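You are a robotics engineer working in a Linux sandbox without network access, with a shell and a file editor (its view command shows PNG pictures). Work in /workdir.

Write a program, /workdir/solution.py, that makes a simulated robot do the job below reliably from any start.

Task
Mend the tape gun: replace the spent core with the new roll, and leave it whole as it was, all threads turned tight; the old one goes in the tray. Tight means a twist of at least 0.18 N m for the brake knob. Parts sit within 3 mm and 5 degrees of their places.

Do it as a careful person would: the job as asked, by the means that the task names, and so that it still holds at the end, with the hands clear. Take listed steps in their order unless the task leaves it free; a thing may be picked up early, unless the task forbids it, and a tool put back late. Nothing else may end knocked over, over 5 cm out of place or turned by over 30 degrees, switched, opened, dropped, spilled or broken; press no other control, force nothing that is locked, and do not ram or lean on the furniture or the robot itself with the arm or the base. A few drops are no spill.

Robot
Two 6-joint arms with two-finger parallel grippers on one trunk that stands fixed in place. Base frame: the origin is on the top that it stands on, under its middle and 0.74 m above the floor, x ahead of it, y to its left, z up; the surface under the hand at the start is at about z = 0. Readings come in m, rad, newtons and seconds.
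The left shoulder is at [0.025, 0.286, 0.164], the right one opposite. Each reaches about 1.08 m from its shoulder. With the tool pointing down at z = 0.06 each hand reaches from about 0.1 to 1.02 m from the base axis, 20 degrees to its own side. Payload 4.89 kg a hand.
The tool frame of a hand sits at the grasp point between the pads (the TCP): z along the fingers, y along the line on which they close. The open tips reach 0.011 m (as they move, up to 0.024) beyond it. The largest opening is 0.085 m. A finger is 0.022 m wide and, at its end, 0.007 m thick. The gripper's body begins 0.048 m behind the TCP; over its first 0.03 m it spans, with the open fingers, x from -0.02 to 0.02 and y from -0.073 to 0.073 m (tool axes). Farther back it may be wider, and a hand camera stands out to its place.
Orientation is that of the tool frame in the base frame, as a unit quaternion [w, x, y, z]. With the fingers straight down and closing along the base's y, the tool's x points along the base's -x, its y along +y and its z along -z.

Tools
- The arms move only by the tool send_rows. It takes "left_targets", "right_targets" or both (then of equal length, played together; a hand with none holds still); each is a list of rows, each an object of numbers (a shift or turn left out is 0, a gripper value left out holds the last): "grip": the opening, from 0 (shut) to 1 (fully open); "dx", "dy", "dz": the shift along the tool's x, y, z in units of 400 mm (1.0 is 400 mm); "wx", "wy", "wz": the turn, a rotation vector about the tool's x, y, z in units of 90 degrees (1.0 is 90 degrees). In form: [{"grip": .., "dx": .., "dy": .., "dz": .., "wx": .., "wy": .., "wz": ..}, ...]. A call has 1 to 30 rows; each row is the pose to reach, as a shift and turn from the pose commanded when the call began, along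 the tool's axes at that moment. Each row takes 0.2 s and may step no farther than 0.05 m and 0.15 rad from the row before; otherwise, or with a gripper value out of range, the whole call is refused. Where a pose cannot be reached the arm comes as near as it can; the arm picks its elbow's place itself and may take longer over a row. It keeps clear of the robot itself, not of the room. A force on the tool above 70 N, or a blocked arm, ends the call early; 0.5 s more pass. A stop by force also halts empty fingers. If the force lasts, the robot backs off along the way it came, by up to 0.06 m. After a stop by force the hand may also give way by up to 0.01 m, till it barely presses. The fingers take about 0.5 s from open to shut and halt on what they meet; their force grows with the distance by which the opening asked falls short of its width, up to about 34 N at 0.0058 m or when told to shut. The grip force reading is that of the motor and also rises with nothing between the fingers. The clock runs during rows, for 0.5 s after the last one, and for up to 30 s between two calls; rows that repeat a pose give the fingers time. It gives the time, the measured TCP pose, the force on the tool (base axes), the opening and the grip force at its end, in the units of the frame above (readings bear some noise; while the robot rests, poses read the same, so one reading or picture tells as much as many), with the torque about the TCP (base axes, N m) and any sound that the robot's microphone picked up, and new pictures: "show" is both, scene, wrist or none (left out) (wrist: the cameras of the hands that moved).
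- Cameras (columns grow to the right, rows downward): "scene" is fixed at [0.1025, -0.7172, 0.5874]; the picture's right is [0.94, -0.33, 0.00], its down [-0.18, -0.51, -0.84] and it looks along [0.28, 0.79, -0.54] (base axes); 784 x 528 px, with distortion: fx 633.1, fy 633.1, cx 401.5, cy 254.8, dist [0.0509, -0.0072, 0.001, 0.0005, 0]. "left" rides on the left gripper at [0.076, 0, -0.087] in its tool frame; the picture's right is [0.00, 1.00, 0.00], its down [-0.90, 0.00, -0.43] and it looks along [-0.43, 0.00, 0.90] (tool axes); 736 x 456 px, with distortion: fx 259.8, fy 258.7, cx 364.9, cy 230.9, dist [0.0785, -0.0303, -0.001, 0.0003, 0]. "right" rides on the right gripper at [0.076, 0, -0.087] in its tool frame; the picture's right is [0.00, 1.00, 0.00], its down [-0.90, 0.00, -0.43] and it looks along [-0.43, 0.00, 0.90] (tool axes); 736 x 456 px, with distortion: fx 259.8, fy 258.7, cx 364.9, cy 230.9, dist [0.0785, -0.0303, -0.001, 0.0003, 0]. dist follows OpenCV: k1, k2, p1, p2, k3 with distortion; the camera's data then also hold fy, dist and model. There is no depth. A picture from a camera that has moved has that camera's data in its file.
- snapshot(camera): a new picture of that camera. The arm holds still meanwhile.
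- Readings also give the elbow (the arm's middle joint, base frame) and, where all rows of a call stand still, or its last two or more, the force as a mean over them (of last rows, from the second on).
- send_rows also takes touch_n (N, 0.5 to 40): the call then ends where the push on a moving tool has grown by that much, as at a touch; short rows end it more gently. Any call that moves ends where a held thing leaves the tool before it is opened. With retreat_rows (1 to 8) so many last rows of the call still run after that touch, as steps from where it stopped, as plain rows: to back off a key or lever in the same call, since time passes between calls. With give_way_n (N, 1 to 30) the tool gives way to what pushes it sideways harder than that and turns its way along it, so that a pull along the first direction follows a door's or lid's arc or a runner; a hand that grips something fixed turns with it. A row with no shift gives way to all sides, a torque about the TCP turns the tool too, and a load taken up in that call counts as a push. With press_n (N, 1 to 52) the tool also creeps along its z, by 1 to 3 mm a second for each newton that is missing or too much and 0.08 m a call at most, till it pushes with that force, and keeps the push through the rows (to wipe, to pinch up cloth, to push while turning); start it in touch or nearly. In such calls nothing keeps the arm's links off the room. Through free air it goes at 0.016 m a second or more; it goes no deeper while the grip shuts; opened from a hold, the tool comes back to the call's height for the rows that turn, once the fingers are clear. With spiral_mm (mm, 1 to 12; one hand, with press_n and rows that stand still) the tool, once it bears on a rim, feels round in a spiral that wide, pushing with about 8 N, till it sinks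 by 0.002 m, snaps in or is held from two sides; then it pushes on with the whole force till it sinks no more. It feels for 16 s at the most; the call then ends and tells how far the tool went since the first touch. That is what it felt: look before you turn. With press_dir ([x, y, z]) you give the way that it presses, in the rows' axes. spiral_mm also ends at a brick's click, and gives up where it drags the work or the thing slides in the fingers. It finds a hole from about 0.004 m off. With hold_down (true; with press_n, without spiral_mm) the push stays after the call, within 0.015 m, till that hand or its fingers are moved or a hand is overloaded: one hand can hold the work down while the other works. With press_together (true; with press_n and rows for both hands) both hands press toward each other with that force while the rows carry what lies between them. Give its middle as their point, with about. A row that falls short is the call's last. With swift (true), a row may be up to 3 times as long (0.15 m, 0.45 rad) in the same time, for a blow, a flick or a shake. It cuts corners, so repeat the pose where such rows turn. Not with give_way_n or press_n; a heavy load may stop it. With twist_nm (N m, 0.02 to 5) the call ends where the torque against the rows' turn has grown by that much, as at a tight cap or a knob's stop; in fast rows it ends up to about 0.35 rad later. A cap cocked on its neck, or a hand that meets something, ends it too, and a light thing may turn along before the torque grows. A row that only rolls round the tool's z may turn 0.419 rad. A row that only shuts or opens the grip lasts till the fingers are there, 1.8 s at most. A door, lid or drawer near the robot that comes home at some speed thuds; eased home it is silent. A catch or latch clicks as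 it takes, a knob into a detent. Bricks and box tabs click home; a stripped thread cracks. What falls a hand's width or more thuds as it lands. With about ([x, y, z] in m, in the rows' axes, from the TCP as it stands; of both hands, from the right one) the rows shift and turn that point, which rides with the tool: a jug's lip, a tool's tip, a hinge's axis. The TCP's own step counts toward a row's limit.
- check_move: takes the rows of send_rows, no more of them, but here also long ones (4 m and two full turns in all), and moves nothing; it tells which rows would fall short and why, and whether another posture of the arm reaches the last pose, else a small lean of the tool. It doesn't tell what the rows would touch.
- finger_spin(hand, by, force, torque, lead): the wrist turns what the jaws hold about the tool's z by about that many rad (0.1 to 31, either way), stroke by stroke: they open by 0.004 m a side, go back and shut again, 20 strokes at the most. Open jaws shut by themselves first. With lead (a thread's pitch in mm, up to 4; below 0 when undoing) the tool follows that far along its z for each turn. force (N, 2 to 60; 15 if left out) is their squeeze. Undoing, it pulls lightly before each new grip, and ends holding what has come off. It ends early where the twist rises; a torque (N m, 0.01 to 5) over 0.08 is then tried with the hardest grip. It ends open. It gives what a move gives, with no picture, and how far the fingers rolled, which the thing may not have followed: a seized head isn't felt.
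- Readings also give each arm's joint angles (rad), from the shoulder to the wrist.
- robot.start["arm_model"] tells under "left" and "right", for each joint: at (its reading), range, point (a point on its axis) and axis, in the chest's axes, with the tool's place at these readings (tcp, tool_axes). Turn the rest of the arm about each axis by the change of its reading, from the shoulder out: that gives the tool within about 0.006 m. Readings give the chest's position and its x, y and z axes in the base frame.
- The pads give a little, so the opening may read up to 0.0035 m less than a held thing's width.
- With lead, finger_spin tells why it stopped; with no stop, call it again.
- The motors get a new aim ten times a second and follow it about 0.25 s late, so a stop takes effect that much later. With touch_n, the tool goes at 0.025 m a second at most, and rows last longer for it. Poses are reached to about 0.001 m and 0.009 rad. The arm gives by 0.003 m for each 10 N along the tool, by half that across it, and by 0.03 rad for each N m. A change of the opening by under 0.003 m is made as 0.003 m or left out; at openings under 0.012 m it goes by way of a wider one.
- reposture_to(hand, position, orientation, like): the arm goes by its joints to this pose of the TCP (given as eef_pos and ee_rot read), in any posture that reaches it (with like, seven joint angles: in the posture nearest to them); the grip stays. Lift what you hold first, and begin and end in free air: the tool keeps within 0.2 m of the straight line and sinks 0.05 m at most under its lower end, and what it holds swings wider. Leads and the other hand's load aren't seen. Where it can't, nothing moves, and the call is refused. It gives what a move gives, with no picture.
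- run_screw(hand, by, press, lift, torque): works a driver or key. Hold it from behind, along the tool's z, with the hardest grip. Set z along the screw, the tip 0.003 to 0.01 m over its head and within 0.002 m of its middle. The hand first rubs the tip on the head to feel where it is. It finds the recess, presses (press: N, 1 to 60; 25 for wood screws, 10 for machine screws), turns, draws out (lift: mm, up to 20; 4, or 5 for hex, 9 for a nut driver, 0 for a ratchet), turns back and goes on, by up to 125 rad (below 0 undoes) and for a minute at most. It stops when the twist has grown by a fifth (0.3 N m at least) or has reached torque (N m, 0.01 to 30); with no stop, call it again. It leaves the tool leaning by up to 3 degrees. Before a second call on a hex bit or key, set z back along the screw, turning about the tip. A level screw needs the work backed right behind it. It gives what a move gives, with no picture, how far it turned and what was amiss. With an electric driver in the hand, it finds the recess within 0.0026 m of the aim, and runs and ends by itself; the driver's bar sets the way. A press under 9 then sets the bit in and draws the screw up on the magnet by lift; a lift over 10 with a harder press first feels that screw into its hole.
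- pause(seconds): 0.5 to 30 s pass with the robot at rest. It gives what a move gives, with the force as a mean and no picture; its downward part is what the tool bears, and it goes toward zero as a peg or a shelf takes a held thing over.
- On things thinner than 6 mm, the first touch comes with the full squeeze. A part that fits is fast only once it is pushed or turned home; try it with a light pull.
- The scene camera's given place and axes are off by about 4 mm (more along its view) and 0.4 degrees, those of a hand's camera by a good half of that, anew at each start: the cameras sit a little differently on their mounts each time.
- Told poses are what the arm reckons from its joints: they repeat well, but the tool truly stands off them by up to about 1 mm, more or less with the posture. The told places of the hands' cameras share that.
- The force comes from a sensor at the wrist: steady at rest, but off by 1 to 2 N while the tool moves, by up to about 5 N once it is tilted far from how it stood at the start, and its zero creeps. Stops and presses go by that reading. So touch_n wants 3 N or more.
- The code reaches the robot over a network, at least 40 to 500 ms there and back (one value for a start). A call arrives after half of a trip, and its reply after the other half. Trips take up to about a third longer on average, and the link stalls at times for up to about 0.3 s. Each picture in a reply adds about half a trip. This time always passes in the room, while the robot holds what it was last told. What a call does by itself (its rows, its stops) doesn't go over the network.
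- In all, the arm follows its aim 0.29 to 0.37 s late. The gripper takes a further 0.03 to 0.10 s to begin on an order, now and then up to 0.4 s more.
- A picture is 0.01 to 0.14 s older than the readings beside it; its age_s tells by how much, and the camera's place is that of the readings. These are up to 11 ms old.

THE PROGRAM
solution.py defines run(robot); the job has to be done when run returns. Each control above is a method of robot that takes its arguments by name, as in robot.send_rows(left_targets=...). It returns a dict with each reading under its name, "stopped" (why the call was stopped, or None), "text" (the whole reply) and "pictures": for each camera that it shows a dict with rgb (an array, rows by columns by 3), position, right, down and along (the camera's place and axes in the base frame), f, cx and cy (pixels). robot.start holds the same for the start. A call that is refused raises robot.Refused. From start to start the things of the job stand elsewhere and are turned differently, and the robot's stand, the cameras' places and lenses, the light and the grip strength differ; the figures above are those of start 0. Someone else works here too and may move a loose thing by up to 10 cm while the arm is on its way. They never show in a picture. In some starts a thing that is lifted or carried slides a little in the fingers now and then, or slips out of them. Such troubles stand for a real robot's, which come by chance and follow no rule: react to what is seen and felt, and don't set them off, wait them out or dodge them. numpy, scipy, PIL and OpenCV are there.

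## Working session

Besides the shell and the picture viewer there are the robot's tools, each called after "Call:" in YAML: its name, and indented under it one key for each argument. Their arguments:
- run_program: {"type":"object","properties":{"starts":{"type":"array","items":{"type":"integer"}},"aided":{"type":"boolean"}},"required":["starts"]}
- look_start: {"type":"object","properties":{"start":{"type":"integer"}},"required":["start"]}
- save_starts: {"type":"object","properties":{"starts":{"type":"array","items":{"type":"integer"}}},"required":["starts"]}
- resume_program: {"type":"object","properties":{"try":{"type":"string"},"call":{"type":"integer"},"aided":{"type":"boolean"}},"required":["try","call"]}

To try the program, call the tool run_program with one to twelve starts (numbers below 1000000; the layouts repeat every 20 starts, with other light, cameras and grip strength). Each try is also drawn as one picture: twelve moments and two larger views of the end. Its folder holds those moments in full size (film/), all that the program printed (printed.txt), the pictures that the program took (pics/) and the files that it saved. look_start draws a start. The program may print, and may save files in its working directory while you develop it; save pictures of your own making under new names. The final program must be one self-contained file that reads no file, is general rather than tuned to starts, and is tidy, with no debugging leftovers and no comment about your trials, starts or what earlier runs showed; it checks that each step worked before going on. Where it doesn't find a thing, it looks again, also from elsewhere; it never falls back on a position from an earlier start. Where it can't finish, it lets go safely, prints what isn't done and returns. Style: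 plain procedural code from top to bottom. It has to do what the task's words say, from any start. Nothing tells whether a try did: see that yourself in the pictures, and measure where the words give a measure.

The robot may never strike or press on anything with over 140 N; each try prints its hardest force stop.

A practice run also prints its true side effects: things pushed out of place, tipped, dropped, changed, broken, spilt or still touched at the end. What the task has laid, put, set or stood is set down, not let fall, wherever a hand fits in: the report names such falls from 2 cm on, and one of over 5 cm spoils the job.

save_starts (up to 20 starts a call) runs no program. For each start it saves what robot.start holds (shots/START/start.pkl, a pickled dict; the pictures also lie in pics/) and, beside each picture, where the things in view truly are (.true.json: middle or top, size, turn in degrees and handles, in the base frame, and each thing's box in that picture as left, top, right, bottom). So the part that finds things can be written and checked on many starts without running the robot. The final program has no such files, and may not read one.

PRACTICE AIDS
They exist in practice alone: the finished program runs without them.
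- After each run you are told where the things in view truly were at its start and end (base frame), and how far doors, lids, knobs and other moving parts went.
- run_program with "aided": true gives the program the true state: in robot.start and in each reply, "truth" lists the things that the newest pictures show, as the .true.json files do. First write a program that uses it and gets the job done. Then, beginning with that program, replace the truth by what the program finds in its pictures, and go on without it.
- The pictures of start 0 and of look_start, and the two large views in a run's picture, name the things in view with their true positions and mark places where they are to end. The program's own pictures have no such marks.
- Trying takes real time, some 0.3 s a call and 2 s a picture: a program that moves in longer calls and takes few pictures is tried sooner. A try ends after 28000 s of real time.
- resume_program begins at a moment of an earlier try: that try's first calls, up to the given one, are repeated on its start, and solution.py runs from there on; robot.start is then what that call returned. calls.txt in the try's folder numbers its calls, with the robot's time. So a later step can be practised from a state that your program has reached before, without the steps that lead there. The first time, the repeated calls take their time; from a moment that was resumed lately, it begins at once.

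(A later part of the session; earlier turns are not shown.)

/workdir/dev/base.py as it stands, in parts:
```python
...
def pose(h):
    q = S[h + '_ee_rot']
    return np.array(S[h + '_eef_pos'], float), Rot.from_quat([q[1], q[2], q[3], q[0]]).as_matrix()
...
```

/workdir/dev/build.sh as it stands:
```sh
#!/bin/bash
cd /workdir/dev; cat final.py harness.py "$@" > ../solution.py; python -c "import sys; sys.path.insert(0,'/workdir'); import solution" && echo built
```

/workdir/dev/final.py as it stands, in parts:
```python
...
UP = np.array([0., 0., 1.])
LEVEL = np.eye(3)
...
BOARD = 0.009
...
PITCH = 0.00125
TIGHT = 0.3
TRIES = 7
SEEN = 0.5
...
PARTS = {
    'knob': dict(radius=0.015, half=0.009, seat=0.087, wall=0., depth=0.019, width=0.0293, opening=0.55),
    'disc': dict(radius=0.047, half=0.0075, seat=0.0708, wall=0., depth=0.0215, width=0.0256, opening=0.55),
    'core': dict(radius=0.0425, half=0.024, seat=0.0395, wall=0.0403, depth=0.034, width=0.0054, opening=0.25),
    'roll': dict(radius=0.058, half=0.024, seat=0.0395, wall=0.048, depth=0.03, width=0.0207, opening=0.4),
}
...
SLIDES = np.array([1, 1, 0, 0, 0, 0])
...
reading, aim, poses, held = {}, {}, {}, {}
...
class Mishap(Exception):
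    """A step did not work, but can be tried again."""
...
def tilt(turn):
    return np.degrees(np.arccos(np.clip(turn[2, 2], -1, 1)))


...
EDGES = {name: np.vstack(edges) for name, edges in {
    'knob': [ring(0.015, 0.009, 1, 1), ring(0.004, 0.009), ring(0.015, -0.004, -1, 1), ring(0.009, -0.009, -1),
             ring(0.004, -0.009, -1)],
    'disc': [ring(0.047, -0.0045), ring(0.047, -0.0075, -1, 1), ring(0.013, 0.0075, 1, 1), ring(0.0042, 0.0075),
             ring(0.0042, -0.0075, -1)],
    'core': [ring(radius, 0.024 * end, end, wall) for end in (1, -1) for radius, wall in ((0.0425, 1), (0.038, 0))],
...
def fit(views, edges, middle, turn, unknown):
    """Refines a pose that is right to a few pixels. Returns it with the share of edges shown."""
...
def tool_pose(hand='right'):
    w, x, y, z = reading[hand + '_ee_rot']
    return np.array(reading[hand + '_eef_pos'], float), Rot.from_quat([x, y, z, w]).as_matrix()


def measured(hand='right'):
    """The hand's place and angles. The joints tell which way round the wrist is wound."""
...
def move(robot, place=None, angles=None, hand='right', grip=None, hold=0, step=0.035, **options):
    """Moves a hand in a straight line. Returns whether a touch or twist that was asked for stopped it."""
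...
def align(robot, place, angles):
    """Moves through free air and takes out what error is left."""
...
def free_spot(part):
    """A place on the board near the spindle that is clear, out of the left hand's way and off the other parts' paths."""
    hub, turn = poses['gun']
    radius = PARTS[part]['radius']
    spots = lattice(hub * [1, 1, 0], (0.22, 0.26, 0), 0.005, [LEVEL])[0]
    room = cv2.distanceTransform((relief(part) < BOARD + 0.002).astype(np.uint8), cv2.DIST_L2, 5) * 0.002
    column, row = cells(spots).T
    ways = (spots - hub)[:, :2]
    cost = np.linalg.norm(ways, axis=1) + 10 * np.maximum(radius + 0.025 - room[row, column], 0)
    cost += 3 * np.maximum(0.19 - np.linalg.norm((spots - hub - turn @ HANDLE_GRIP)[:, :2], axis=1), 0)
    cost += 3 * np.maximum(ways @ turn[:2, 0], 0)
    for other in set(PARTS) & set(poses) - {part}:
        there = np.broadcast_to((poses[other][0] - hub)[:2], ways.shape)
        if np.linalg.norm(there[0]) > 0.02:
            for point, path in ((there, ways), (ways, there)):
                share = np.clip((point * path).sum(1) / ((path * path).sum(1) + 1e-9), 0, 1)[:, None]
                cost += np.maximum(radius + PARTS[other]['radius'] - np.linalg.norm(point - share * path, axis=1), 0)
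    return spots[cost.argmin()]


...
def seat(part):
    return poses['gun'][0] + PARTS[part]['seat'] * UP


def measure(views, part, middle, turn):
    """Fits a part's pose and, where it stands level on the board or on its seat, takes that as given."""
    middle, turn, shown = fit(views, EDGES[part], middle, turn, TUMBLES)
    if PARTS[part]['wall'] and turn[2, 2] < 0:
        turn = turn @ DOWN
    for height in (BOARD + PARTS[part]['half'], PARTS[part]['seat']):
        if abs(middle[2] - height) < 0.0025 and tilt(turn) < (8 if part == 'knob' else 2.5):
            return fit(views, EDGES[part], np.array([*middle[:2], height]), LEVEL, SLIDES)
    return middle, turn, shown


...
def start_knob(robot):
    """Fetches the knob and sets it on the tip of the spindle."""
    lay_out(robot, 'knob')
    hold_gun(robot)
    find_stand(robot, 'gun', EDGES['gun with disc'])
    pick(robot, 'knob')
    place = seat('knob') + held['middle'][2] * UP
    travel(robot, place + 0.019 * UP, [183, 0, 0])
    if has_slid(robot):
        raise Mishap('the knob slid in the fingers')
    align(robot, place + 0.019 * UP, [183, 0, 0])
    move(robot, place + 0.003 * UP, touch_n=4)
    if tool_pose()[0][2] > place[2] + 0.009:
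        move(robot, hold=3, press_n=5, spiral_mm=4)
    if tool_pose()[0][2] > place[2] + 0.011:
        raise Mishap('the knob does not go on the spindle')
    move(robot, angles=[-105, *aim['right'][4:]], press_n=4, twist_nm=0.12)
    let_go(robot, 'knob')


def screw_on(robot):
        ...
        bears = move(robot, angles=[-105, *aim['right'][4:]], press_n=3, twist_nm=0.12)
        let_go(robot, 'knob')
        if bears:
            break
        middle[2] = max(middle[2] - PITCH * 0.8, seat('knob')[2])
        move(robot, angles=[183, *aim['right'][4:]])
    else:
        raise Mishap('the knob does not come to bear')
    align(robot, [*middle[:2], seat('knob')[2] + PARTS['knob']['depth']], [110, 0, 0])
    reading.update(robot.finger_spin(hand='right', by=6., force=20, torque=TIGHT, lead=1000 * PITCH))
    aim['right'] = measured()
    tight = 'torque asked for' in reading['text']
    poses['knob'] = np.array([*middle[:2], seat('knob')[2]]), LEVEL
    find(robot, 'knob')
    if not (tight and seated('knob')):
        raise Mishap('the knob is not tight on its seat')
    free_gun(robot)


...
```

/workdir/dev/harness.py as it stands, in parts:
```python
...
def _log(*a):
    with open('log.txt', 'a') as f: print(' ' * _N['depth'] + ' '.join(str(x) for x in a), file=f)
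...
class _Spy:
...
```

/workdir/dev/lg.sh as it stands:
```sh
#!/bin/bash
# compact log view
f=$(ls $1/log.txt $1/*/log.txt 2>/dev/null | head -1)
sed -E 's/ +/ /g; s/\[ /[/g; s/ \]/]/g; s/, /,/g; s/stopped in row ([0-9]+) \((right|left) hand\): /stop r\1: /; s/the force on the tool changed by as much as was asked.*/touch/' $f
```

```bash
cd /workdir; grep -v -E "^ *\. #" runs/012_start100/log.txt | cut -c1-150; grep -E "spiral|torque|pull" runs/012_start100/log.txt | cut -c1-420
```

```text
> survey()
 = search() gun with knob [410.3 -29.8 0.0] h79.7 t0.0 q0.79 TRUE [335 21 50] y80 t0 1.6cpu
 = search() tray [357.4 241.1 0.0] h90.3 t0.0 q0.89 TRUE [352 240 24] y-90 t0 
 = search() roll [258.3 -267.7 33.0] h-0.0 t0.0 q0.90 TRUE [256 -267 33] y105 t0 
 = near() top [409.2 -30.7 3.1] h-0.0 t0.4 q0.82 
 = near() top [408.9 -28.8 2.9] h-0.0 t0.3 q0.88 
 = near() top [406.5 -28.2 3.0] h-0.0 t0.4 q0.87 
 = near() top [405.9 -30.2 2.8] h0.0 t0.5 q0.82 
 = calibrate() [407.7 -29.8 0.0] h0.0 t0.0 q0.86 [-1.1 -2.1 2.4 -0.8 0.1 0.0] TRUE [407 -30 87] y80 t0 
 = near() gun with knob [407.7 -29.9 -0.0] h80.2 t0.0 q0.83 
 = search() leaflet [508.0 -56.1 0.0] h-0.0 t0.0 q0.53  
> lay_out(knob)
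 = near() knob [407.6 -29.9 87.0] h0.0 t0.0 q0.79 
 = measure(knob) [407.6 -29.9 87.0] h0.0 t0.0 q0.79 TRUE [407 -30 87] y80 t0 
 > unscrew()
  = near() knob [409.0 -29.4 87.0] h0.0 t0.0 q0.84 
  = measure(knob) [409.0 -29.4 87.0] h-0.0 t0.0 q0.84 TRUE [408 -30 87] y81 t0 
 = free_spot(knob) [442.7 -114.9 0.0] 
 > set_down()
 = near() knob [443.2 -114.8 17.7] h153.2 t0.3 q0.89 
 = measure(knob) [443.2 -114.9 18.0] h0.0 t0.0 q0.91 TRUE [443 -115 18] y-171 t0 
> lay_out(disc)
 = near() disc [409.2 -28.4 70.8] h-0.0 t0.0 q0.83 
 = measure(disc) [409.2 -28.4 70.8] h0.0 t0.0 q0.82 TRUE [408 -29 71] y81 t0 
 > pick(disc)
  = near() disc [409.2 -28.3 70.8] h0.0 t0.0 q0.76 
 = free_spot(disc) [412.7 -199.9 0.0] 
 > set_down()
 = near() disc [415.0 -199.7 16.1] h0.1 t0.1 q0.77 
 = measure(disc) [415.1 -199.8 16.5] h-0.0 t0.0 q0.81 TRUE [414 -200 17] y81 t0 
> discard_core()
 = search() tray [352.8 239.9 -0.0] h89.9 t0.0 q0.84 TRUE [352 240 24] y-90 t0 
 = near() core [409.1 -28.6 39.5] h-0.0 t0.0 q0.91 
 = measure(core) [409.1 -28.6 39.5] h-0.0 t0.0 q0.91 TRUE [408 -29 40] y81 t0 
 > pick(core)
  = near() core [409.1 -28.5 39.5] h0.0 t0.0 q0.89 
 > set_down()
 = search() tray [352.5 239.7 -0.0] h90.4 t0.0 q0.87 TRUE [352 240 24] y-90 t0 
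 = near() core [355.6 240.5 36.9] h-0.3 t0.5 q0.85 
 = measure(core) [354.6 240.1 39.5] h0.0 t0.0 q0.82 TRUE [355 240 37] y80 t0 
> put_on(roll,gun bare,gun with core)
 > lay_out(roll)
  = near() roll [256.8 -266.9 33.0] h-0.0 t0.0 q0.92 
  = measure(roll) [256.8 -266.9 33.0] h-0.0 t0.0 q0.92 TRUE [256 -267 33] y105 t0 
 = search() gun bare [410.7 -28.6 0.0] h81.7 t0.0 q0.66 TRUE [337 21 50] y81 t0 
 > pick(roll)
  = near() roll [256.4 -267.0 33.0] h0.0 t0.0 q0.89 
 > slip_on(roll)
  = search() roll [410.4 -27.8 94.6] h91.9 t0.8 q0.76 TRUE [410 -28 95] y115 t0 
  = has_slid() False expected [409.5 -28.2 94.5] h10.3 t0.3 
 = search() gun with core [411.9 -27.6 0.0] h81.7 t0.0 q0.79 TRUE [337 21 50] y82 t0 
 = near() roll [411.8 -27.6 39.5] h9.8 t0.3 q0.91 
 = measure(roll) [411.8 -27.6 39.5] h-0.0 t0.0 q0.92 TRUE [411 -28 40] y114 t0 
> put_on(disc,gun with core,gun with disc)
 > lay_out(disc)
  = near() disc [415.0 -200.0 16.5] h0.0 t0.0 q0.80 
  = measure(disc) [415.2 -200.0 16.5] h-0.0 t0.0 q0.81 TRUE [414 -200 17] y81 t0 
 = search() gun with core [412.0 -27.9 0.0] h81.7 t0.0 q0.81 TRUE [337 21 50] y82 t0 
 > pick(disc)
  = near() disc [414.7 -199.8 16.5] h0.0 t0.0 q0.87 
 > slip_on(disc)
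  = search() disc [411.8 -28.2 108.1] h81.5 t0.3 q0.78 TRUE [411 -28 108] y81 t0 
  = has_slid() False expected [411.2 -27.7 107.7] h-0.3 t0.3 
 = search() gun with disc [412.8 -28.1 0.0] h81.8 t0.0 q0.78 TRUE [337 21 50] y82 t0 
 = near() disc [412.6 -28.7 70.9] h0.2 t0.3 q0.82 
 = measure(disc) [412.9 -28.3 70.8] h-0.0 t0.0 q0.82 TRUE [412 -29 71] y82 t0 
> screw_on()
 > start_knob()
  > lay_out(knob)
   = near() knob [443.2 -115.0 18.0] h-0.0 t0.0 q0.92 
   = measure(knob) [443.2 -115.0 18.0] h0.0 t0.0 q0.92 TRUE [443 -115 18] y-171 t0 
  = search() gun with disc [413.1 -28.1 0.0] h82.4 t0.0 q0.72 TRUE [337 20 50] y83 t0 
  > pick(knob)
   = near() knob [443.4 -114.5 18.0] h0.0 t0.0 q0.91 
  = search() knob [415.5 -27.6 108.6] h-177.1 t3.5 q0.85 TRUE [414 -28 107] y-69 t1 
  = has_slid() False expected [413.6 -27.9 106.4] h100.4 t0.4 
 = near() knob [411.3 -29.5 93.7] h172.3 t0.2 q0.86 
 = measure(knob) [411.1 -29.8 94.0] h172.3 t2.7 q0.87 TRUE [411 -30 94] y3 t0 
 = near() knob [411.9 -29.4 87.0] h0.0 t0.0 q0.85 
 = measure(knob) [411.9 -29.4 87.0] h0.0 t0.0 q0.85 TRUE [411 -29 87] y-90 t0 
> back_off()
!! The tape gun is reloaded.
  . #234 364s r [410.2 -30.1 113.7] [182.9 -0.2 0.2] F[-0.9 -0.8 -0.8] T[0.00 -0.14 0.02] w28.3 {'press_n': 5, 'spiral_mm': 4} the right tool went since the first touch: [-0.0021, -0.0017, -0.0035] | stopped in row 4 (right hand): it sank and bears again, or is held from two sides; the commanded pose is now the measured one
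 . #288 463s r [410.4 -30.1 107.0] [43.4 0.0 -0.0] F[-1.1 -0.3 1.8] T[-0.23 -0.11 -0.11] w28.3 {'press_n': 3, 'twist_nm': 0.12} stopped in row 9 (right hand): the torque grew by the amount asked; the commanded pose is now the measured one
 . #292 480s r [411.3 -29.6 106.4] [89.4 0.2 -0.0] F[-0.2 -0.5 0.2] T[0.07 -0.03 0.02] w43.9 {'hand': 'right', 'by': 6.0, 'force': 20, 'torque': 0.3, 'lead': 1.25} fingers rolled: 0.279 | strokes: 2 | stopped: the twist at the wrist rose to the torque asked for
```

```bash
cd /workdir; grep -E "#(22[89]|23[0-7]|24[0-9]|28[5-9]|29[0-2]) " runs/012_start100/log.txt | cut -c1-175; echo; grep -E "spiral|torque|!!" runs/012_start101/log.txt | cut -c1-260; echo; sed -n '/> unscrew/,/free_spot/p' runs/012_start101/log.txt | tail -14 | cut -c1-130
```

```text
  . #228 351s r [413.6 -27.9 131.9] [183.0 -0.1 0.3] F[-0.5 -0.3 0.2] T[0.02 -0.09 -0.02] w28.3  
  . #229 352s r [413.7 -27.8 125.3] [182.9 -0.2 0.3] F[-0.3 -0.7 1.0] T[0.10 -0.05 0.02] w28.3  
  . #230 snap v046
  . #231 354s r [413.7 -27.8 125.3] [182.9 -0.2 0.3] F[0.0 -0.7 1.1] T[0.10 0.00 0.02] w28.3  
  . #232 355s r [412.8 -28.5 124.3] [182.9 0.2 -0.1] F[-0.6 -0.5 0.9] T[0.06 -0.10 -0.02] w28.3  
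  . #233 356s r [412.5 -28.5 117.4] [182.9 0.2 0.0] F[-0.7 0.1 1.7] T[0.00 0.00 0.01] w28.3 {'touch_n': 4} stopped in row 1 (right hand): TOUCH; the commanded pose now lies on
  . #234 364s r [410.2 -30.1 113.7] [182.9 -0.2 0.2] F[-0.9 -0.8 -0.8] T[0.00 -0.14 0.02] w28.3 {'press_n': 5, 'spiral_mm': 4} the right tool went since the first touch: [-0.0
  . #235 368s r [410.7 -29.6 112.6] [-105.2 -0.2 0.0] F[-1.3 -0.6 4.4] T[0.01 -0.09 0.05] w28.3 {'press_n': 4, 'twist_nm': 0.12} 
  . #236 369s r [410.6 -29.8 111.7] [-105.3 -0.2 0.0] F[-0.6 -0.4 0.7] T[0.05 -0.10 -0.01] w40.8  
 . #237 370s r [410.4 -29.9 135.3] [-105.2 -0.0 -0.2] F[-0.5 -0.9 -0.1] T[0.13 -0.07 0.01] w40.8  
 . #240 376s r [410.5 -29.8 134.8] [80.2 -0.2 0.0] F[-0.8 -0.5 0.0] T[0.07 -0.11 -0.01] w67.7  
 . #241 snap v048
 . #242 378s r [410.6 -29.7 134.8] [183.2 -0.1 -0.1] F[-0.4 -1.0 0.9] T[0.15 -0.05 0.00] w42.7  
 . #243 379s r [410.6 -29.7 134.8] [183.1 -0.1 -0.1] F[-0.4 -0.9 1.1] T[0.13 -0.05 0.01] w42.7  
 . #244 380s r [410.6 -29.7 134.8] [183.1 -0.1 -0.1] F[-0.2 -0.7 0.8] T[0.10 -0.03 0.00] w42.7  
 . #245 382s r [410.7 -29.8 133.6] [183.1 0.2 0.3] F[-0.3 -0.5 1.0] T[0.04 -0.05 0.00] w42.7  
 . #246 383s r [411.2 -30.2 112.8] [183.1 0.2 0.2] F[-0.6 -0.8 0.6] T[0.12 -0.09 0.01] w42.7 {'touch_n': 8} 
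 . #247 384s r [411.3 -29.9 112.3] [183.1 0.2 0.2] F[-0.4 -0.7 0.7] T[0.11 -0.08 0.02] w28.3  
 . #248 388s r [411.2 -29.1 111.3] [-105.0 0.1 0.1] F[-0.4 -0.8 0.9] T[0.11 -0.05 0.03] w28.3 {'press_n': 3, 'twist_nm': 0.12} 
 . #249 389s r [411.1 -29.1 111.3] [-104.8 0.1 0.1] F[-0.4 -1.0 0.8] T[0.13 -0.06 0.01] w40.8  
 . #285 459s r [411.6 -29.9 106.0] [182.6 -0.1 -0.0] F[-0.4 -0.2 0.8] T[0.03 -0.06 0.01] w40.8  
 . #286 460s r [411.8 -30.1 106.9] [182.6 -0.1 -0.0] F[-0.1 -0.5 1.1] T[0.07 -0.02 0.00] w40.8 {'touch_n': 8} 
 . #287 461s r [411.6 -30.1 107.1] [182.6 0.0 -0.1] F[2.2 1.3 1.0] T[0.09 -0.03 -0.01] w28.3  
 . #288 463s r [410.4 -30.1 107.0] [43.4 0.0 -0.0] F[-1.1 -0.3 1.8] T[-0.23 -0.11 -0.11] w28.3 {'press_n': 3, 'twist_nm': 0.12} stopped in row 9 (right hand): the torque grew 
 . #289 464s r [410.4 -30.0 106.9] [43.5 0.0 -0.0] F[-0.2 -0.6 1.0] T[0.09 -0.05 0.02] w40.8  
 . #290 466s r [410.5 -30.0 105.6] [110.1 -0.0 0.2] F[-0.8 -0.6 1.1] T[0.09 -0.12 0.02] w40.8  
 . #291 467s r [412.1 -29.7 106.5] [110.0 -0.0 0.2] F[-1.3 -0.2 0.7] T[0.04 -0.18 0.02] w40.8  
 . #292 480s r [411.3 -29.6 106.4] [89.4 0.2 -0.0] F[-0.2 -0.5 0.2] T[0.07 -0.03 0.02] w43.9 {'hand': 'right', 'by': 6.0, 'force': 20, 'torque': 0.3, 'lead': 1.25} fingers rol

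  . #234 414s r [404.5 22.7 113.7] [183.6 0.3 -0.1] F[1.4 1.0 0.1] T[-0.06 0.16 -0.02] w28.7 {'press_n': 5, 'spiral_mm': 4} the right tool went since the first touch: [-0.0029, 0.0002, -0.0037] | stopped in row 4 (right hand): it sank and bears again, or is he
 . #288 528s r [406.6 23.7 106.4] [32.6 0.0 -0.1] F[1.4 0.4 -0.1] T[0.20 0.25 -0.14] w28.4 {'press_n': 3, 'twist_nm': 0.12} stopped in row 10 (right hand): the torque grew by the amount asked; the commanded pose is now the measured one
 . #291 545s r [405.1 23.7 106.4] [97.5 0.2 -0.1] F[1.7 -0.1 0.0] T[0.02 0.23 0.01] w43.5 {'hand': 'right', 'by': 6.0, 'force': 20, 'torque': 0.3, 'lead': 1.25} fingers rolled: 0.227 | strokes: 2 | stopped: the twist at the wrist rose to the torque asked for
!! The tape gun is reloaded.

  . #76 148s r [406.9 21.0 112.1] [-105.3 -0.2 0.0] F[1.1 -0.5 1.3] T[-0.01 -0.01 0.01] w28.4  
  . #77 152s r [406.5 21.3 112.8] [182.6 0.0 -0.0] F[0.9 -0.2 0.3] T[-0.11 -0.05 -0.02] w28.4  
  . #78 154s r [406.5 21.2 114.5] [182.6 0.1 0.0] F[0.2 -0.1 -4.9] T[-0.08 -0.05 0.01] w28.4  
  . #79 155s r [406.8 21.3 113.3] [182.6 0.1 0.3] F[0.2 0.3 1.8] T[-0.07 0.15 -0.02] w28.4  
  . #80 157s r [406.6 21.2 113.0] [182.6 -0.0 0.2] F[0.4 0.3 0.4] T[-0.05 0.06 0.00] w40.8  
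  . #81 161s r [406.1 21.4 112.4] [-105.0 0.0 -0.0] F[0.5 -0.2 0.6] T[0.03 0.06 -0.01] w40.8  
  . #82 162s r [406.1 21.4 112.4] [-104.8 0.0 -0.0] F[0.6 -0.1 0.7] T[0.02 0.08 0.00] w40.8  
  . #83 163s r [406.4 21.2 113.6] [-104.8 0.0 -0.0] F[0.3 0.1 0.3] T[-0.01 0.04 0.00] w40.8  
  . #84 164s r [406.4 21.1 113.5] [-104.8 0.0 -0.0] F[0.3 0.2 0.4] T[-0.03 0.05 0.00] w40.8 {'touch_n': 8} 
  . #85 166s r [406.9 20.9 113.5] [-105.1 -0.0 -0.2] F[0.5 0.2 0.2] T[-0.03 0.08 -0.02] w28.4  
  . #86 170s r [406.8 21.3 114.3] [182.9 -0.0 0.2] F[0.2 0.1 0.4] T[-0.02 0.01 0.01] w28.4  
  . #87 172s r [406.8 21.4 117.1] [182.9 -0.0 0.2] F[0.4 0.0 -0.1] T[0.01 0.07 0.00] w28.4  
  . #88 174s r [406.8 21.3 121.1] [182.9 -0.0 0.2] F[0.6 0.1 -0.1] T[0.00 0.09 -0.01] w28.4  
 = free_spot(knob) [461.4 -54.5 0.0] 
```

```bash
cd /workdir; grep "##" runs/010_start9/log.txt | cut -c1-190; grep ">>" runs/010_start9/log.txt | grep -i rolled | cut -c1-150; for s in 5 7 12; do bash dev/lg.sh runs/008_start$s | grep -E "\] on r|_on " | tail -2 | sed -E 's/.*(knob \[[^;]*);.*/\1/' | cut -c1-130;  bash dev/lg.sh runs/008_start$s | grep -E "tight" | sed -E 's/.*(knob )\[[^]]*\] (y[-0-9]+).*/(\2)/; s/.*T=\[[^,]*,[^,]*,([^]]*)\].*/\1/' | tr '\n' ' '; echo; done
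```

```text
## undone yaw 170.4 knob -88.0 [0.404, -0.079, 0.088] gun 81.0 w 0.0293 T [-0.19, -0.05, 0.0] None
## twist 0.12 yaw 5.2 knob 103.0 [0.404, -0.079, 0.087] gun 81.0 w 0.0296 T [-0.15, 0.07, -0.02] None
## twist 0.2 yaw 105.4 knob 89.0 [0.403, -0.079, 0.087] gun 81.0 w 0.03 T [-0.23, 0.15, -0.08] stopped in row 11 (right hand): the torque grew by the amount asked; the commanded pose is now 
## twist 0.25 yaw 93.9 knob 62.0 [0.403, -0.078, 0.087] gun 81.0 w 0.0293 T [-0.03, -0.25, 0.07] stopped in row 20 (right hand): the torque grew by the amount asked; the commanded pose is no
## twist 0.3 yaw 81.1 knob 46.0 [0.403, -0.08, 0.087] gun 80.0 w 0.0289 T [0.02, -0.14, 0.57] None
## undone yaw 170.4 knob -153.0 [0.404, -0.079, 0.088] gun 81.0 w 0.0283 T [0.08, 0.2, 0.04] None
## spin 0.25 yaw 103.1 knob 76.0 [0.403, -0.078, 0.087] gun 81.0 w 0.0431 T [-0.03, 0.02, 0.01] the twist at the wrist rose to the torque asked for
## spin 0.25 yaw 99.5 knob 65.0 [0.403, -0.078, 0.087] gun 81.0 w 0.0435 T [-0.04, -0.01, 0.01] the twist at the wrist rose to the torque asked for
## spin 0.35 yaw 68.9 knob 33.0 [0.403, -0.078, 0.087] gun 81.0 w 0.0424 T [-0.04, 0.02, 0.02] the twist at the wrist rose to the torque asked for
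    >> fingers rolled: 1.815 | strokes: 3 | stopped: the twist at the wrist rose to the torque asked for
    >> fingers rolled: 0.0 | strokes: 2 | stopped: the twist at the wrist rose to the torque asked for
    >> fingers rolled: 0.314 | strokes: 2 | stopped: the twist at the wrist rose to the torque asked for
[387.4] on r p=[0.4033 0.0228 0.1055] a=[131.1 0.3 -0.4] F=[0.6,0.0,0.0] T=[0.12,0.11,-0.06] w=0.0285 gf=29.7
knob [0.403,0.023,0.088] y-120 t0 
0.08 0.0 0.03 -0.03 (y-128) 0.04 0.0 -0.03 0.07 (y-136) 0.21 0.23 0.06 0.03 (y-144) 0.1 0.28 0.12 0.15 (y-151) 0.23 0.25 0.14 0.17 (y-157) 0.24 0.34 0.1 0.28 (y-159) 0.19 
[446.6] on r p=[0.4035 0.0213 0.1048] a=[99.2 0.2 -0.1] F=[0.8,-0.8,0.0] T=[0.27,0.09,-0.19] w=0.0284 gf=41.9
knob [0.403,0.022,0.087] y174 t0 
0.22 0.21 0.13 0.16 (y168) 0.31 0.17 0.18 0.18 (y162) 0.21 0.16 0.15 0.24 (y158) 0.26 0.07 0.02 0.11 (y157) 0.02 0.08 0.24 0.36 (y155) 0.37 0.31 0.15 0.17 (y148) 0.34 
[358.5] on r p=[0.4042 0.1218 0.1059] a=[135.2 0.1 -0.] F=[0.1,0.5,0.7] T=[0.01,0.04,-0.15] w=0.0283 gf=35.5
knob [0.404,0.122,0.087] y-151 t0 
0.13 0.18 0.13 0.26 (y-158) 0.19 0.12 0.29 0.12 (y-164) 0.21 0.17 0.3 0.31 (y-170) 0.12 0.17 0.18 0.19 (y-171) 0.09 0.12 0.01 0.05 (y-172) 0.19 0.35 0.36 0.02 (y-177) 0.06 
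```

```bash
cd /workdir/dev; cat > x1.py <<'EOF'
def _x(robot):
    reading.update(robot.start); aim.update(left=measured('left'), right=measured('right'))
    def st(tag, n=4):
        T = []
        for i in range(n):
            r = robot.robot.pause(seconds=0.8); T.append(r['right_wrist_torque'][2])
        t = {x['name']: x for x in robot.robot.snapshot(camera='right')['truth']}
        _log(f"## {tag} hand {measured()[3]:.1f} knob-gun {t['brake knob']['yaw'] - t['green tape gun']['yaw']:.0f} gun {t['green tape gun']['yaw']} T {T} gf {reading['right_gripper_force']}")
    align(robot, [0.4112, -0.0298, 0.106], [0, 0, 0]); move(robot, grip=0); move(robot, angles=[70, 0, 0]); move(robot, grip=0.5)
    align(robot, [0.4112, -0.0298, 0.106], [170, 0, 0]); st('open', 2); move(robot, grip=0); st('shut', 2)
    for i in range(1, 19):
        move(robot, angles=[170 - 30 - 7 * i, 0, 0]); st('turn')
    move(robot, grip=0.5); st('open', 2)
    for tq in (0.4, 0.5, 0.7):
        align(robot, [0.4112, -0.0298, 0.106], [110, 0, 0])
        reading.update(robot.finger_spin(hand='right', by=3., force=20, torque=tq, lead=1.25)); aim['right'] = measured(); _log('##', reading['stopped']); st(f'spin{tq}', 1)
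def run(robot): _x(_Spy(robot))
EOF
./build.sh x1.py; sed -n 285,291p ../runs/012_start100/calls.txt | cut -c1-150
```

```text
built
285 458.6 s send_rows
286 459.5 s send_rows
287 460.6 s send_rows
288 463.0 s send_rows
289 464.1 s send_rows
290 465.8 s send_rows
291 466.9 s send_rows
```

Call:
resume_program:
  try: "012_start100"
  call: 289
  aided: true

```text
start 100: the program ran to its end; ended at 653 s after 138 calls; force stops 0; side effects: reload body is still touched; picture: runs/013_start100/film.png
truly, at the start (base frame, m): new roll middle [0.256, -0.267, 0.033], turned 105.0 degrees; keeper disc middle [0.407, -0.03, 0.071], turned 80.0 degrees; brake knob middle [0.407, -0.03, 0.087], turned 80.0 degrees; spent core middle [0.407, -0.03, 0.04], turned 80.0 degrees; reload scrap top [0.352, 0.24, 0.013], turned -90.0 degrees; leaflet middle [0.603, -0.05, 0.142], turned -90.0 degrees; tray middle [0.352, 0.24, 0.024], turned -90.0 degrees; green tape gun middle [0.335, 0.021, 0.05], turned 80.0 degrees; tape gun kit board middle [0.432, -0.05, 0.005], turned -90.0 degrees
truly, at the end (base frame, m): new roll middle [0.412, -0.029, 0.04], turned 114.0 degrees; keeper disc middle [0.412, -0.03, 0.071], turned 81.0 degrees; brake knob middle [0.411, -0.03, 0.087], turned -126.0 degrees; spent core middle [0.355, 0.24, 0.037], turned 80.0 degrees; reload scrap top [0.352, 0.24, 0.013], turned -90.0 degrees; green tape gun middle [0.338, 0.019, 0.05], turned 82.0 degrees; tape gun kit board middle [0.432, -0.05, 0.005], turned -90.0 degrees; leaflet middle [0.603, -0.05, 0.142], turned -90.0 degrees; tray middle [0.352, 0.24, 0.024], turned -90.0 degrees
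```

```bash
cd /workdir; grep -E "##|rolled|crack" runs/013_start100/log.txt | sed -E 's/.*(fingers rolled)/\1/' | cut -c1-160
```

```text
## open hand 169.9 knob-gun -77 gun 82.0 T [0.02, 0.01] gf 0.1
## shut hand 169.9 knob-gun -77 gun 82.0 T [-0.01, -0.01] gf 28.6
## turn hand 133.1 knob-gun -114 gun 82.0 T [0.0, -0.01, -0.01, 0.0] gf 29.6
## turn hand 126.1 knob-gun -121 gun 82.0 T [0.03, -0.01, 0.05, 0.0] gf 28.9
## turn hand 119.2 knob-gun -128 gun 82.0 T [0.04, 0.01, 0.02, 0.01] gf 29.1
## turn hand 112.2 knob-gun -135 gun 82.0 T [-0.01, 0.09, 0.0, 0.06] gf 28.7
## turn hand 105.3 knob-gun -142 gun 82.0 T [0.06, 0.01, 0.11, 0.04] gf 28.3
## turn hand 98.5 knob-gun -149 gun 82.0 T [0.01, 0.02, 0.09, 0.11] gf 28.9
## turn hand 91.7 knob-gun -155 gun 82.0 T [0.01, 0.07, 0.01, 0.13] gf 28.9
## turn hand 84.5 knob-gun -162 gun 82.0 T [0.03, 0.02, 0.02, 0.05] gf 29.1
## turn hand 77.7 knob-gun -169 gun 82.0 T [0.16, 0.13, 0.14, 0.12] gf 29.4
## turn hand 70.4 knob-gun -171 gun 82.0 T [0.11, -0.05, -0.08, -0.05] gf 28.9
## turn hand 63.3 knob-gun -171 gun 82.0 T [0.04, -0.04, 0.06, -0.07] gf 29.0
## turn hand 56.5 knob-gun -171 gun 82.0 T [-0.1, 0.08, 0.17, 0.09] gf 28.7
## turn hand 49.9 knob-gun -177 gun 82.0 T [0.0, 0.11, 0.09, 0.23] gf 28.0
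## turn hand 43.1 knob-gun -183 gun 82.0 T [0.17, 0.35, 0.19, 0.1] gf 28.9
## turn hand 36.2 knob-gun -189 gun 82.0 T [0.14, -0.01, -0.02, -0.07] gf 28.7
## turn hand 29.2 knob-gun -195 gun 82.0 T [0.27, 0.27, 0.36, 0.37] gf 29.3
## turn hand 22.0 knob-gun -202 gun 82.0 T [0.24, 0.22, 0.35, 0.28] gf 29.3
## turn hand 15.1 knob-gun -207 gun 82.0 T [0.32, 0.17, 0.13, 0.19] gf 28.3
## open hand 14.0 knob-gun -206 gun 82.0 T [0.01, 0.01] gf 0.0
fingers rolled: 0.297 | strokes: 2 | stopped: the twist at the wrist rose to the torque asked for
## the twist at the wrist rose to the torque asked for
## spin0.4 hand 91.0 knob-gun -206 gun 82.0 T [0.0] gf 0.1
fingers rolled: 0.332 | strokes: 2 | stopped: the twist at the wrist rose to the torque asked for
## the twist at the wrist rose to the torque asked for
## spin0.5 hand 89.4 knob-gun -207 gun 82.0 T [-0.01] gf 0.1
fingers rolled: 3.002 | strokes: 2
## None
## spin0.7 hand -62.0 knob-gun -208 gun 82.0 T [0.01] gf 0.0
```

```bash
cd /workdir/dev; python - <<'EOF'
s=open('final.py').read()
def rep(a,b):
    global s
    assert s.count(a)==1,(s.count(a),a); s=s.replace(a,b)
rep("TIGHT = 0.3\n","TIGHT = (0.38, 0.28)\n")
rep('''    for height in (BOARD + PARTS[part]['half'], PARTS[part]['seat']):
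        if abs(middle[2] - height) < 0.0025 and tilt(turn) < (8 if part == 'knob' else 2.5):
            return fit(views, EDGES[part], np.array([*middle[:2], height]), LEVEL, SLIDES)
    return middle, turn, shown
''','''    height = seat(part)[2] if np.linalg.norm((middle - seat(part))[:2]) < 0.004 else BOARD + PARTS[part]['half']
    if abs(middle[2] - height) < 0.002 and tilt(turn) < (8 if part == 'knob' else 2.5):
        return fit(views, EDGES[part], np.array([*middle[:2], height]), LEVEL, SLIDES)
    return middle, turn, shown
''')
rep("    cost = np.linalg.norm(ways, axis=1) + 10 * np.maximum(radius + 0.025 - room[row, column], 0)\n",
    "    cost = np.linalg.norm(ways, axis=1) + 400 * np.maximum(0.045 + radius - room[row, column], 0) ** 2\n")
rep('''    move(robot, place + 0.003 * UP, touch_n=4)
    if tool_pose()[0][2] > place[2] + 0.009:
        move(robot, hold=3, press_n=5, spiral_mm=4)
    if tool_pose()[0][2] > place[2] + 0.011:
        raise Mishap('the knob does not go on the spindle')
    move(robot, angles=[-105, *aim['right'][4:]], press_n=4, twist_nm=0.12)
''','''    move(robot, place + 0.003 * UP, touch_n=4)
    move(robot, angles=[-105, *aim['right'][4:]], press_n=4, twist_nm=0.12)
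    if tool_pose()[0][2] > place[2] + 0.0095:
        move(robot, hold=3, press_n=5, spiral_mm=4)
    if tool_pose()[0][2] > place[2] + 0.0105:
        raise Mishap('the knob does not go on the spindle')
''')
rep('''    align(robot, [*middle[:2], seat('knob')[2] + PARTS['knob']['depth']], [110, 0, 0])
    reading.update(robot.finger_spin(hand='right', by=6., force=20, torque=TIGHT, lead=1000 * PITCH))
    aim['right'] = measured()
    tight = 'torque asked for' in reading['text']
''','''    for torque in TIGHT:
        align(robot, [*middle[:2], seat('knob')[2] + PARTS['knob']['depth']], [110, 0, 0])
        reading.update(robot.finger_spin(hand='right', by=4., force=20, torque=torque, lead=1000 * PITCH))
        aim['right'] = measured()
        tight = 'torque asked for' in reading['text']
        if tight:
            break
''')
open('final.py','w').write(s)
EOF
./build.sh; cat > sm.sh <<'EOF'
#!/bin/bash
# short summary of runs
for d in "$@"; do echo "== $d"; grep -E "!!|has_slid\(\) True|spiral|rolled|Trace|Error|hunt" $d/log.txt | sed -E 's/ +\. (#[0-9]+) ([0-9]+s).*(spiral_mm|rolled)/ \1 \3/; s/the twist at the wrist rose to the torque asked for/OK/; s/; the commanded pose.*//' | cut -c1-170; done
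EOF
chmod +x sm.sh
```

```text
built
```

Call:
run_program:
  starts: [102,103,104,105,106,107,108,109,110,111]
  aided: true

```text
start 102: the program ran to its end; ended at 634 s after 300 calls; force stops 0; side effects: none; picture: runs/014_start102/film.png
truly, at the start (base frame, m): new roll middle [0.307, -0.195, 0.033], turned -44.0 degrees; keeper disc middle [0.407, 0.02, 0.071], turned 80.0 degrees; brake knob middle [0.407, 0.02, 0.087], turned 80.0 degrees; spent core middle [0.407, 0.02, 0.04], turned 80.0 degrees; reload scrap top [0.352, 0.29, 0.013], turned -90.0 degrees; leaflet middle [0.603, 0.0, 0.142], turned -90.0 degrees; tape gun kit board middle [0.432, 0.0, 0.005], turned -90.0 degrees; tray middle [0.352, 0.29, 0.024], turned -90.0 degrees; green tape gun middle [0.335, 0.071, 0.05], turned 80.0 degrees
truly, at the end (base frame, m): new roll middle [0.409, 0.016, 0.039], turned -48.0 degrees; keeper disc middle [0.409, 0.016, 0.071], turned 80.0 degrees; brake knob middle [0.409, 0.016, 0.087], turned -88.0 degrees; spent core middle [0.353, 0.289, 0.037], turned 82.0 degrees; reload scrap top [0.352, 0.29, 0.013], turned -90.0 degrees; green tape gun middle [0.34, 0.072, 0.05], turned 77.0 degrees; tape gun kit board middle [0.432, 0.0, 0.005], turned -90.0 degrees; leaflet middle [0.603, 0.0, 0.142], turned -90.0 degrees; tray middle [0.352, 0.29, 0.024], turned -90.0 degrees
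The tape gun is reloaded.

start 103: the program ran to its end; ended at 628 s after 367 calls; force stops 0; side effects: none; picture: runs/014_start103/film.png
truly, at the start (base frame, m): new roll middle [0.283, -0.262, 0.033], turned -110.0 degrees; keeper disc middle [0.407, 0.02, 0.071], turned 80.0 degrees; brake knob middle [0.407, 0.02, 0.087], turned 80.0 degrees; spent core middle [0.407, 0.02, 0.04], turned 80.0 degrees; reload scrap top [0.352, 0.29, 0.013], turned -90.0 degrees; leaflet middle [0.603, 0.0, 0.142], turned -90.0 degrees; tray middle [0.352, 0.29, 0.024], turned -90.0 degrees; tape gun kit board middle [0.432, 0.0, 0.005], turned -90.0 degrees; green tape gun middle [0.335, 0.071, 0.05], turned 80.0 degrees
truly, at the end (base frame, m): new roll middle [0.407, 0.023, 0.04], turned -98.0 degrees; keeper disc middle [0.407, 0.023, 0.071], turned 82.0 degrees; brake knob middle [0.407, 0.023, 0.087], turned 78.0 degrees; spent core middle [0.352, 0.289, 0.037], turned 81.0 degrees; reload scrap top [0.352, 0.29, 0.013], turned -90.0 degrees; green tape gun middle [0.334, 0.072, 0.05], turned 82.0 degrees; tape gun kit board middle [0.432, 0.0, 0.005], turned -90.0 degrees; leaflet middle [0.603, 0.0, 0.142], turned -90.0 degrees; tray middle [0.352, 0.29, 0.024], turned -90.0 degrees
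Trying to screw the knob back tight: the knob slid in the fingers.
Trying to screw the knob back tight: the knob slid in the fingers.
The tape gun is reloaded.

start 104: the program ran to its end; ended at 977 s after 398 calls; force stops 0; side effects: none; picture: runs/014_start104/film.png
truly, at the start (base frame, m): new roll middle [0.419, -0.304, 0.033], turned -142.0 degrees; keeper disc middle [0.407, 0.02, 0.071], turned 80.0 degrees; brake knob middle [0.407, 0.02, 0.087], turned 80.0 degrees; spent core middle [0.407, 0.02, 0.04], turned 80.0 degrees; reload scrap top [0.352, 0.29, 0.013], turned -90.0 degrees; leaflet middle [0.603, 0.0, 0.142], turned -90.0 degrees; tape gun kit board middle [0.432, 0.0, 0.005], turned -90.0 degrees; tray middle [0.352, 0.29, 0.024], turned -90.0 degrees; green tape gun middle [0.335, 0.071, 0.05], turned 80.0 degrees
truly, at the end (base frame, m): new roll middle [0.41, 0.024, 0.039], turned -141.0 degrees; keeper disc middle [0.41, 0.024, 0.071], turned 97.0 degrees; brake knob middle [0.41, 0.023, 0.087], turned -145.0 degrees; spent core middle [0.352, 0.287, 0.037], turned 82.0 degrees; reload scrap top [0.352, 0.29, 0.013], turned -90.0 degrees; green tape gun middle [0.336, 0.072, 0.05], turned 83.0 degrees; tape gun kit board middle [0.432, 0.0, 0.005], turned -90.0 degrees; leaflet middle [0.603, 0.0, 0.142], turned -90.0 degrees; tray middle [0.352, 0.29, 0.024], turned -90.0 degrees
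Trying to take the disc off: the disc slipped out of the fingers.
Trying to put the disc back: the disc slipped out of the fingers.
The tape gun is reloaded.

start 105: the program ran to its end; ended at 848 s after 484 calls; force stops 0; side effects: none; picture: runs/014_start105/film.png
truly, at the start (base frame, m): new roll middle [0.412, -0.159, 0.033], turned -145.0 degrees; keeper disc middle [0.407, 0.02, 0.071], turned 80.0 degrees; brake knob middle [0.407, 0.02, 0.087], turned 80.0 degrees; spent core middle [0.407, 0.02, 0.04], turned 80.0 degrees; reload scrap top [0.352, 0.29, 0.013], turned -90.0 degrees; leaflet middle [0.603, 0.0, 0.142], turned -90.0 degrees; tape gun kit board middle [0.432, 0.0, 0.005], turned -90.0 degrees; green tape gun middle [0.335, 0.071, 0.05], turned 80.0 degrees; tray middle [0.352, 0.29, 0.024], turned -90.0 degrees
truly, at the end (base frame, m): new roll middle [0.419, 0.021, 0.04], turned -146.0 degrees; keeper disc middle [0.419, 0.021, 0.071], turned 79.0 degrees; brake knob middle [0.419, 0.021, 0.087], turned 63.0 degrees; spent core middle [0.353, 0.29, 0.037], turned 81.0 degrees; reload scrap top [0.352, 0.29, 0.013], turned -90.0 degrees; green tape gun middle [0.349, 0.075, 0.05], turned 78.0 degrees; tape gun kit board middle [0.432, 0.0, 0.005], turned -90.0 degrees; leaflet middle [0.603, 0.0, 0.142], turned -90.0 degrees; tray middle [0.352, 0.29, 0.024], turned -90.0 degrees
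Trying to take the knob off: the knob does not come off.
Trying to put the spent core in the tray: the core slipped out of the fingers.
Trying to put the new roll on: the roll is no longer where it was.
Trying to screw the knob back tight: the knob slipped out of the fingers.
The tape gun is reloaded.

start 106: the program ran to its end; ended at 513 s after 295 calls; force stops 0; side effects: none; picture: runs/014_start106/film.png
truly, at the start (base frame, m): new roll middle [0.391, -0.269, 0.033], turned -81.0 degrees; keeper disc middle [0.407, 0.02, 0.071], turned 80.0 degrees; brake knob middle [0.407, 0.02, 0.087], turned 80.0 degrees; spent core middle [0.407, 0.02, 0.04], turned 80.0 degrees; reload scrap top [0.352, 0.29, 0.013], turned -90.0 degrees; leaflet middle [0.603, 0.0, 0.142], turned -90.0 degrees; tray middle [0.352, 0.29, 0.024], turned -90.0 degrees; green tape gun middle [0.335, 0.071, 0.05], turned 80.0 degrees; tape gun kit board middle [0.432, 0.0, 0.005], turned -90.0 degrees
truly, at the end (base frame, m): new roll middle [0.41, 0.021, 0.04], turned -90.0 degrees; keeper disc middle [0.41, 0.021, 0.071], turned 82.0 degrees; brake knob middle [0.41, 0.021, 0.087], turned -157.0 degrees; spent core middle [0.352, 0.289, 0.037], turned 81.0 degrees; reload scrap top [0.352, 0.29, 0.013], turned -90.0 degrees; green tape gun middle [0.337, 0.071, 0.05], turned 82.0 degrees; tape gun kit board middle [0.432, 0.0, 0.005], turned -90.0 degrees; leaflet middle [0.603, 0.0, 0.142], turned -90.0 degrees; tray middle [0.352, 0.29, 0.024], turned -90.0 degrees
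The tape gun is reloaded.

start 107: the program ran to its end; ended at 526 s after 338 calls; force stops 0; side effects: none; picture: runs/014_start107/film.png
truly, at the start (base frame, m): new roll middle [0.247, -0.129, 0.033], turned -176.0 degrees; keeper disc middle [0.407, 0.02, 0.071], turned 80.0 degrees; brake knob middle [0.407, 0.02, 0.087], turned 80.0 degrees; spent core middle [0.407, 0.02, 0.04], turned 80.0 degrees; reload scrap top [0.352, 0.29, 0.013], turned -90.0 degrees; leaflet middle [0.603, 0.0, 0.142], turned -90.0 degrees; tray middle [0.352, 0.29, 0.024], turned -90.0 degrees; tape gun kit board middle [0.432, 0.0, 0.005], turned -90.0 degrees
truly, at the end (base frame, m): new roll middle [0.41, 0.024, 0.04], turned -176.0 degrees; keeper disc middle [0.41, 0.023, 0.071], turned 81.0 degrees; brake knob middle [0.41, 0.023, 0.087], turned -72.0 degrees; spent core middle [0.353, 0.289, 0.037], turned 81.0 degrees; reload scrap top [0.352, 0.29, 0.013], turned -90.0 degrees; green tape gun middle [0.336, 0.073, 0.05], turned 82.0 degrees; tape gun kit board middle [0.432, 0.0, 0.005], turned -90.0 degrees; leaflet middle [0.603, 0.0, 0.142], turned -90.0 degrees; tray middle [0.352, 0.29, 0.024], turned -90.0 degrees
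Trying to screw the knob back tight: the knob slid in the fingers.
The tape gun is reloaded.

start 108: the program ran to its end; ended at 575 s after 331 calls; force stops 0; side effects: none; picture: runs/014_start108/film.png
truly, at the start (base frame, m): new roll middle [0.251, -0.235, 0.033], turned -22.0 degrees; keeper disc middle [0.407, -0.03, 0.071], turned 80.0 degrees; brake knob middle [0.407, -0.03, 0.087], turned 80.0 degrees; spent core middle [0.407, -0.03, 0.04], turned 80.0 degrees; reload scrap top [0.352, 0.24, 0.013], turned -90.0 degrees; leaflet middle [0.603, -0.05, 0.142], turned -90.0 degrees; tray middle [0.352, 0.24, 0.024], turned -90.0 degrees; tape gun kit board middle [0.432, -0.05, 0.005], turned -90.0 degrees
truly, at the end (base frame, m): new roll middle [0.41, -0.029, 0.039], turned -17.0 degrees; keeper disc middle [0.411, -0.03, 0.071], turned 82.0 degrees; brake knob middle [0.411, -0.029, 0.087], turned -129.0 degrees; spent core middle [0.354, 0.24, 0.037], turned 81.0 degrees; reload scrap top [0.352, 0.24, 0.013], turned -90.0 degrees; green tape gun middle [0.337, 0.02, 0.05], turned 82.0 degrees; tape gun kit board middle [0.432, -0.05, 0.005], turned -90.0 degrees; leaflet middle [0.603, -0.05, 0.142], turned -90.0 degrees; tray middle [0.352, 0.24, 0.024], turned -90.0 degrees
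Trying to put the new roll on: the roll slipped out of the fingers.
The tape gun is reloaded.

start 109: the program ran to its end; ended at 567 s after 329 calls; force stops 0; side effects: none; picture: runs/014_start109/film.png
truly, at the start (base frame, m): new roll middle [0.259, -0.257, 0.033], turned -22.0 degrees; keeper disc middle [0.407, -0.08, 0.071], turned 80.0 degrees; brake knob middle [0.407, -0.08, 0.087], turned 80.0 degrees; spent core middle [0.407, -0.08, 0.04], turned 80.0 degrees; reload scrap top [0.352, 0.19, 0.013], turned -90.0 degrees; leaflet middle [0.603, -0.1, 0.142], turned -90.0 degrees; green tape gun middle [0.335, -0.028, 0.05], turned 80.0 degrees; tray middle [0.352, 0.19, 0.024], turned -90.0 degrees; tape gun kit board middle [0.432, -0.1, 0.005], turned -90.0 degrees
truly, at the end (base frame, m): new roll middle [0.41, -0.077, 0.039], turned -22.0 degrees; keeper disc middle [0.411, -0.078, 0.071], turned 94.0 degrees; brake knob middle [0.411, -0.077, 0.087], turned 175.0 degrees; spent core middle [0.353, 0.189, 0.037], turned 81.0 degrees; reload scrap top [0.352, 0.19, 0.013], turned -90.0 degrees; green tape gun middle [0.337, -0.028, 0.05], turned 82.0 degrees; tape gun kit board middle [0.432, -0.1, 0.005], turned -90.0 degrees; leaflet middle [0.603, -0.1, 0.142], turned -90.0 degrees; tray middle [0.352, 0.19, 0.024], turned -90.0 degrees
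Trying to put the disc back: the disc slipped out of the fingers.
The tape gun is reloaded.

start 110: the program ran to its end; ended at 505 s after 296 calls; force stops 0; side effects: none; picture: runs/014_start110/film.png
truly, at the start (base frame, m): new roll middle [0.407, -0.3, 0.033], turned 121.0 degrees; keeper disc middle [0.407, 0.02, 0.071], turned 80.0 degrees; brake knob middle [0.407, 0.02, 0.087], turned 80.0 degrees; spent core middle [0.407, 0.02, 0.04], turned 80.0 degrees; reload scrap top [0.352, 0.29, 0.013], turned -90.0 degrees; leaflet middle [0.603, 0.0, 0.142], turned -90.0 degrees; tray middle [0.352, 0.29, 0.024], turned -90.0 degrees; green tape gun middle [0.335, 0.071, 0.05], turned 80.0 degrees; tape gun kit board middle [0.432, 0.0, 0.005], turned -90.0 degrees
truly, at the end (base frame, m): new roll middle [0.409, 0.022, 0.039], turned 121.0 degrees; keeper disc middle [0.41, 0.022, 0.071], turned 82.0 degrees; brake knob middle [0.409, 0.022, 0.087], turned -148.0 degrees; spent core middle [0.353, 0.288, 0.037], turned 81.0 degrees; reload scrap top [0.352, 0.29, 0.013], turned -90.0 degrees; green tape gun middle [0.336, 0.071, 0.05], turned 82.0 degrees; tape gun kit board middle [0.432, 0.0, 0.005], turned -90.0 degrees; leaflet middle [0.603, 0.0, 0.142], turned -90.0 degrees; tray middle [0.352, 0.29, 0.024], turned -90.0 degrees
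The tape gun is reloaded.

start 111: the program ran to its end; ended at 539 s after 296 calls; force stops 0; side effects: none; picture: runs/014_start111/film.png
truly, at the start (base frame, m): new roll middle [0.289, -0.224, 0.033], turned -19.0 degrees; keeper disc middle [0.407, 0.02, 0.071], turned 80.0 degrees; brake knob middle [0.407, 0.02, 0.087], turned 80.0 degrees; spent core middle [0.407, 0.02, 0.04], turned 80.0 degrees; reload scrap top [0.352, 0.29, 0.013], turned -90.0 degrees; leaflet middle [0.603, 0.0, 0.142], turned -90.0 degrees; tape gun kit board middle [0.432, 0.0, 0.005], turned -90.0 degrees; tray middle [0.352, 0.29, 0.024], turned -90.0 degrees; green tape gun middle [0.335, 0.071, 0.05], turned 80.0 degrees
truly, at the end (base frame, m): new roll middle [0.406, 0.02, 0.039], turned -19.0 degrees; keeper disc middle [0.406, 0.02, 0.071], turned 81.0 degrees; brake knob middle [0.406, 0.021, 0.087], turned -86.0 degrees; spent core middle [0.351, 0.29, 0.037], turned 81.0 degrees; reload scrap top [0.352, 0.29, 0.013], turned -90.0 degrees; green tape gun middle [0.334, 0.072, 0.05], turned 80.0 degrees; tape gun kit board middle [0.432, 0.0, 0.005], turned -90.0 degrees; leaflet middle [0.603, 0.0, 0.142], turned -90.0 degrees; tray middle [0.352, 0.29, 0.024], turned -90.0 degrees
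The tape gun is reloaded.
```

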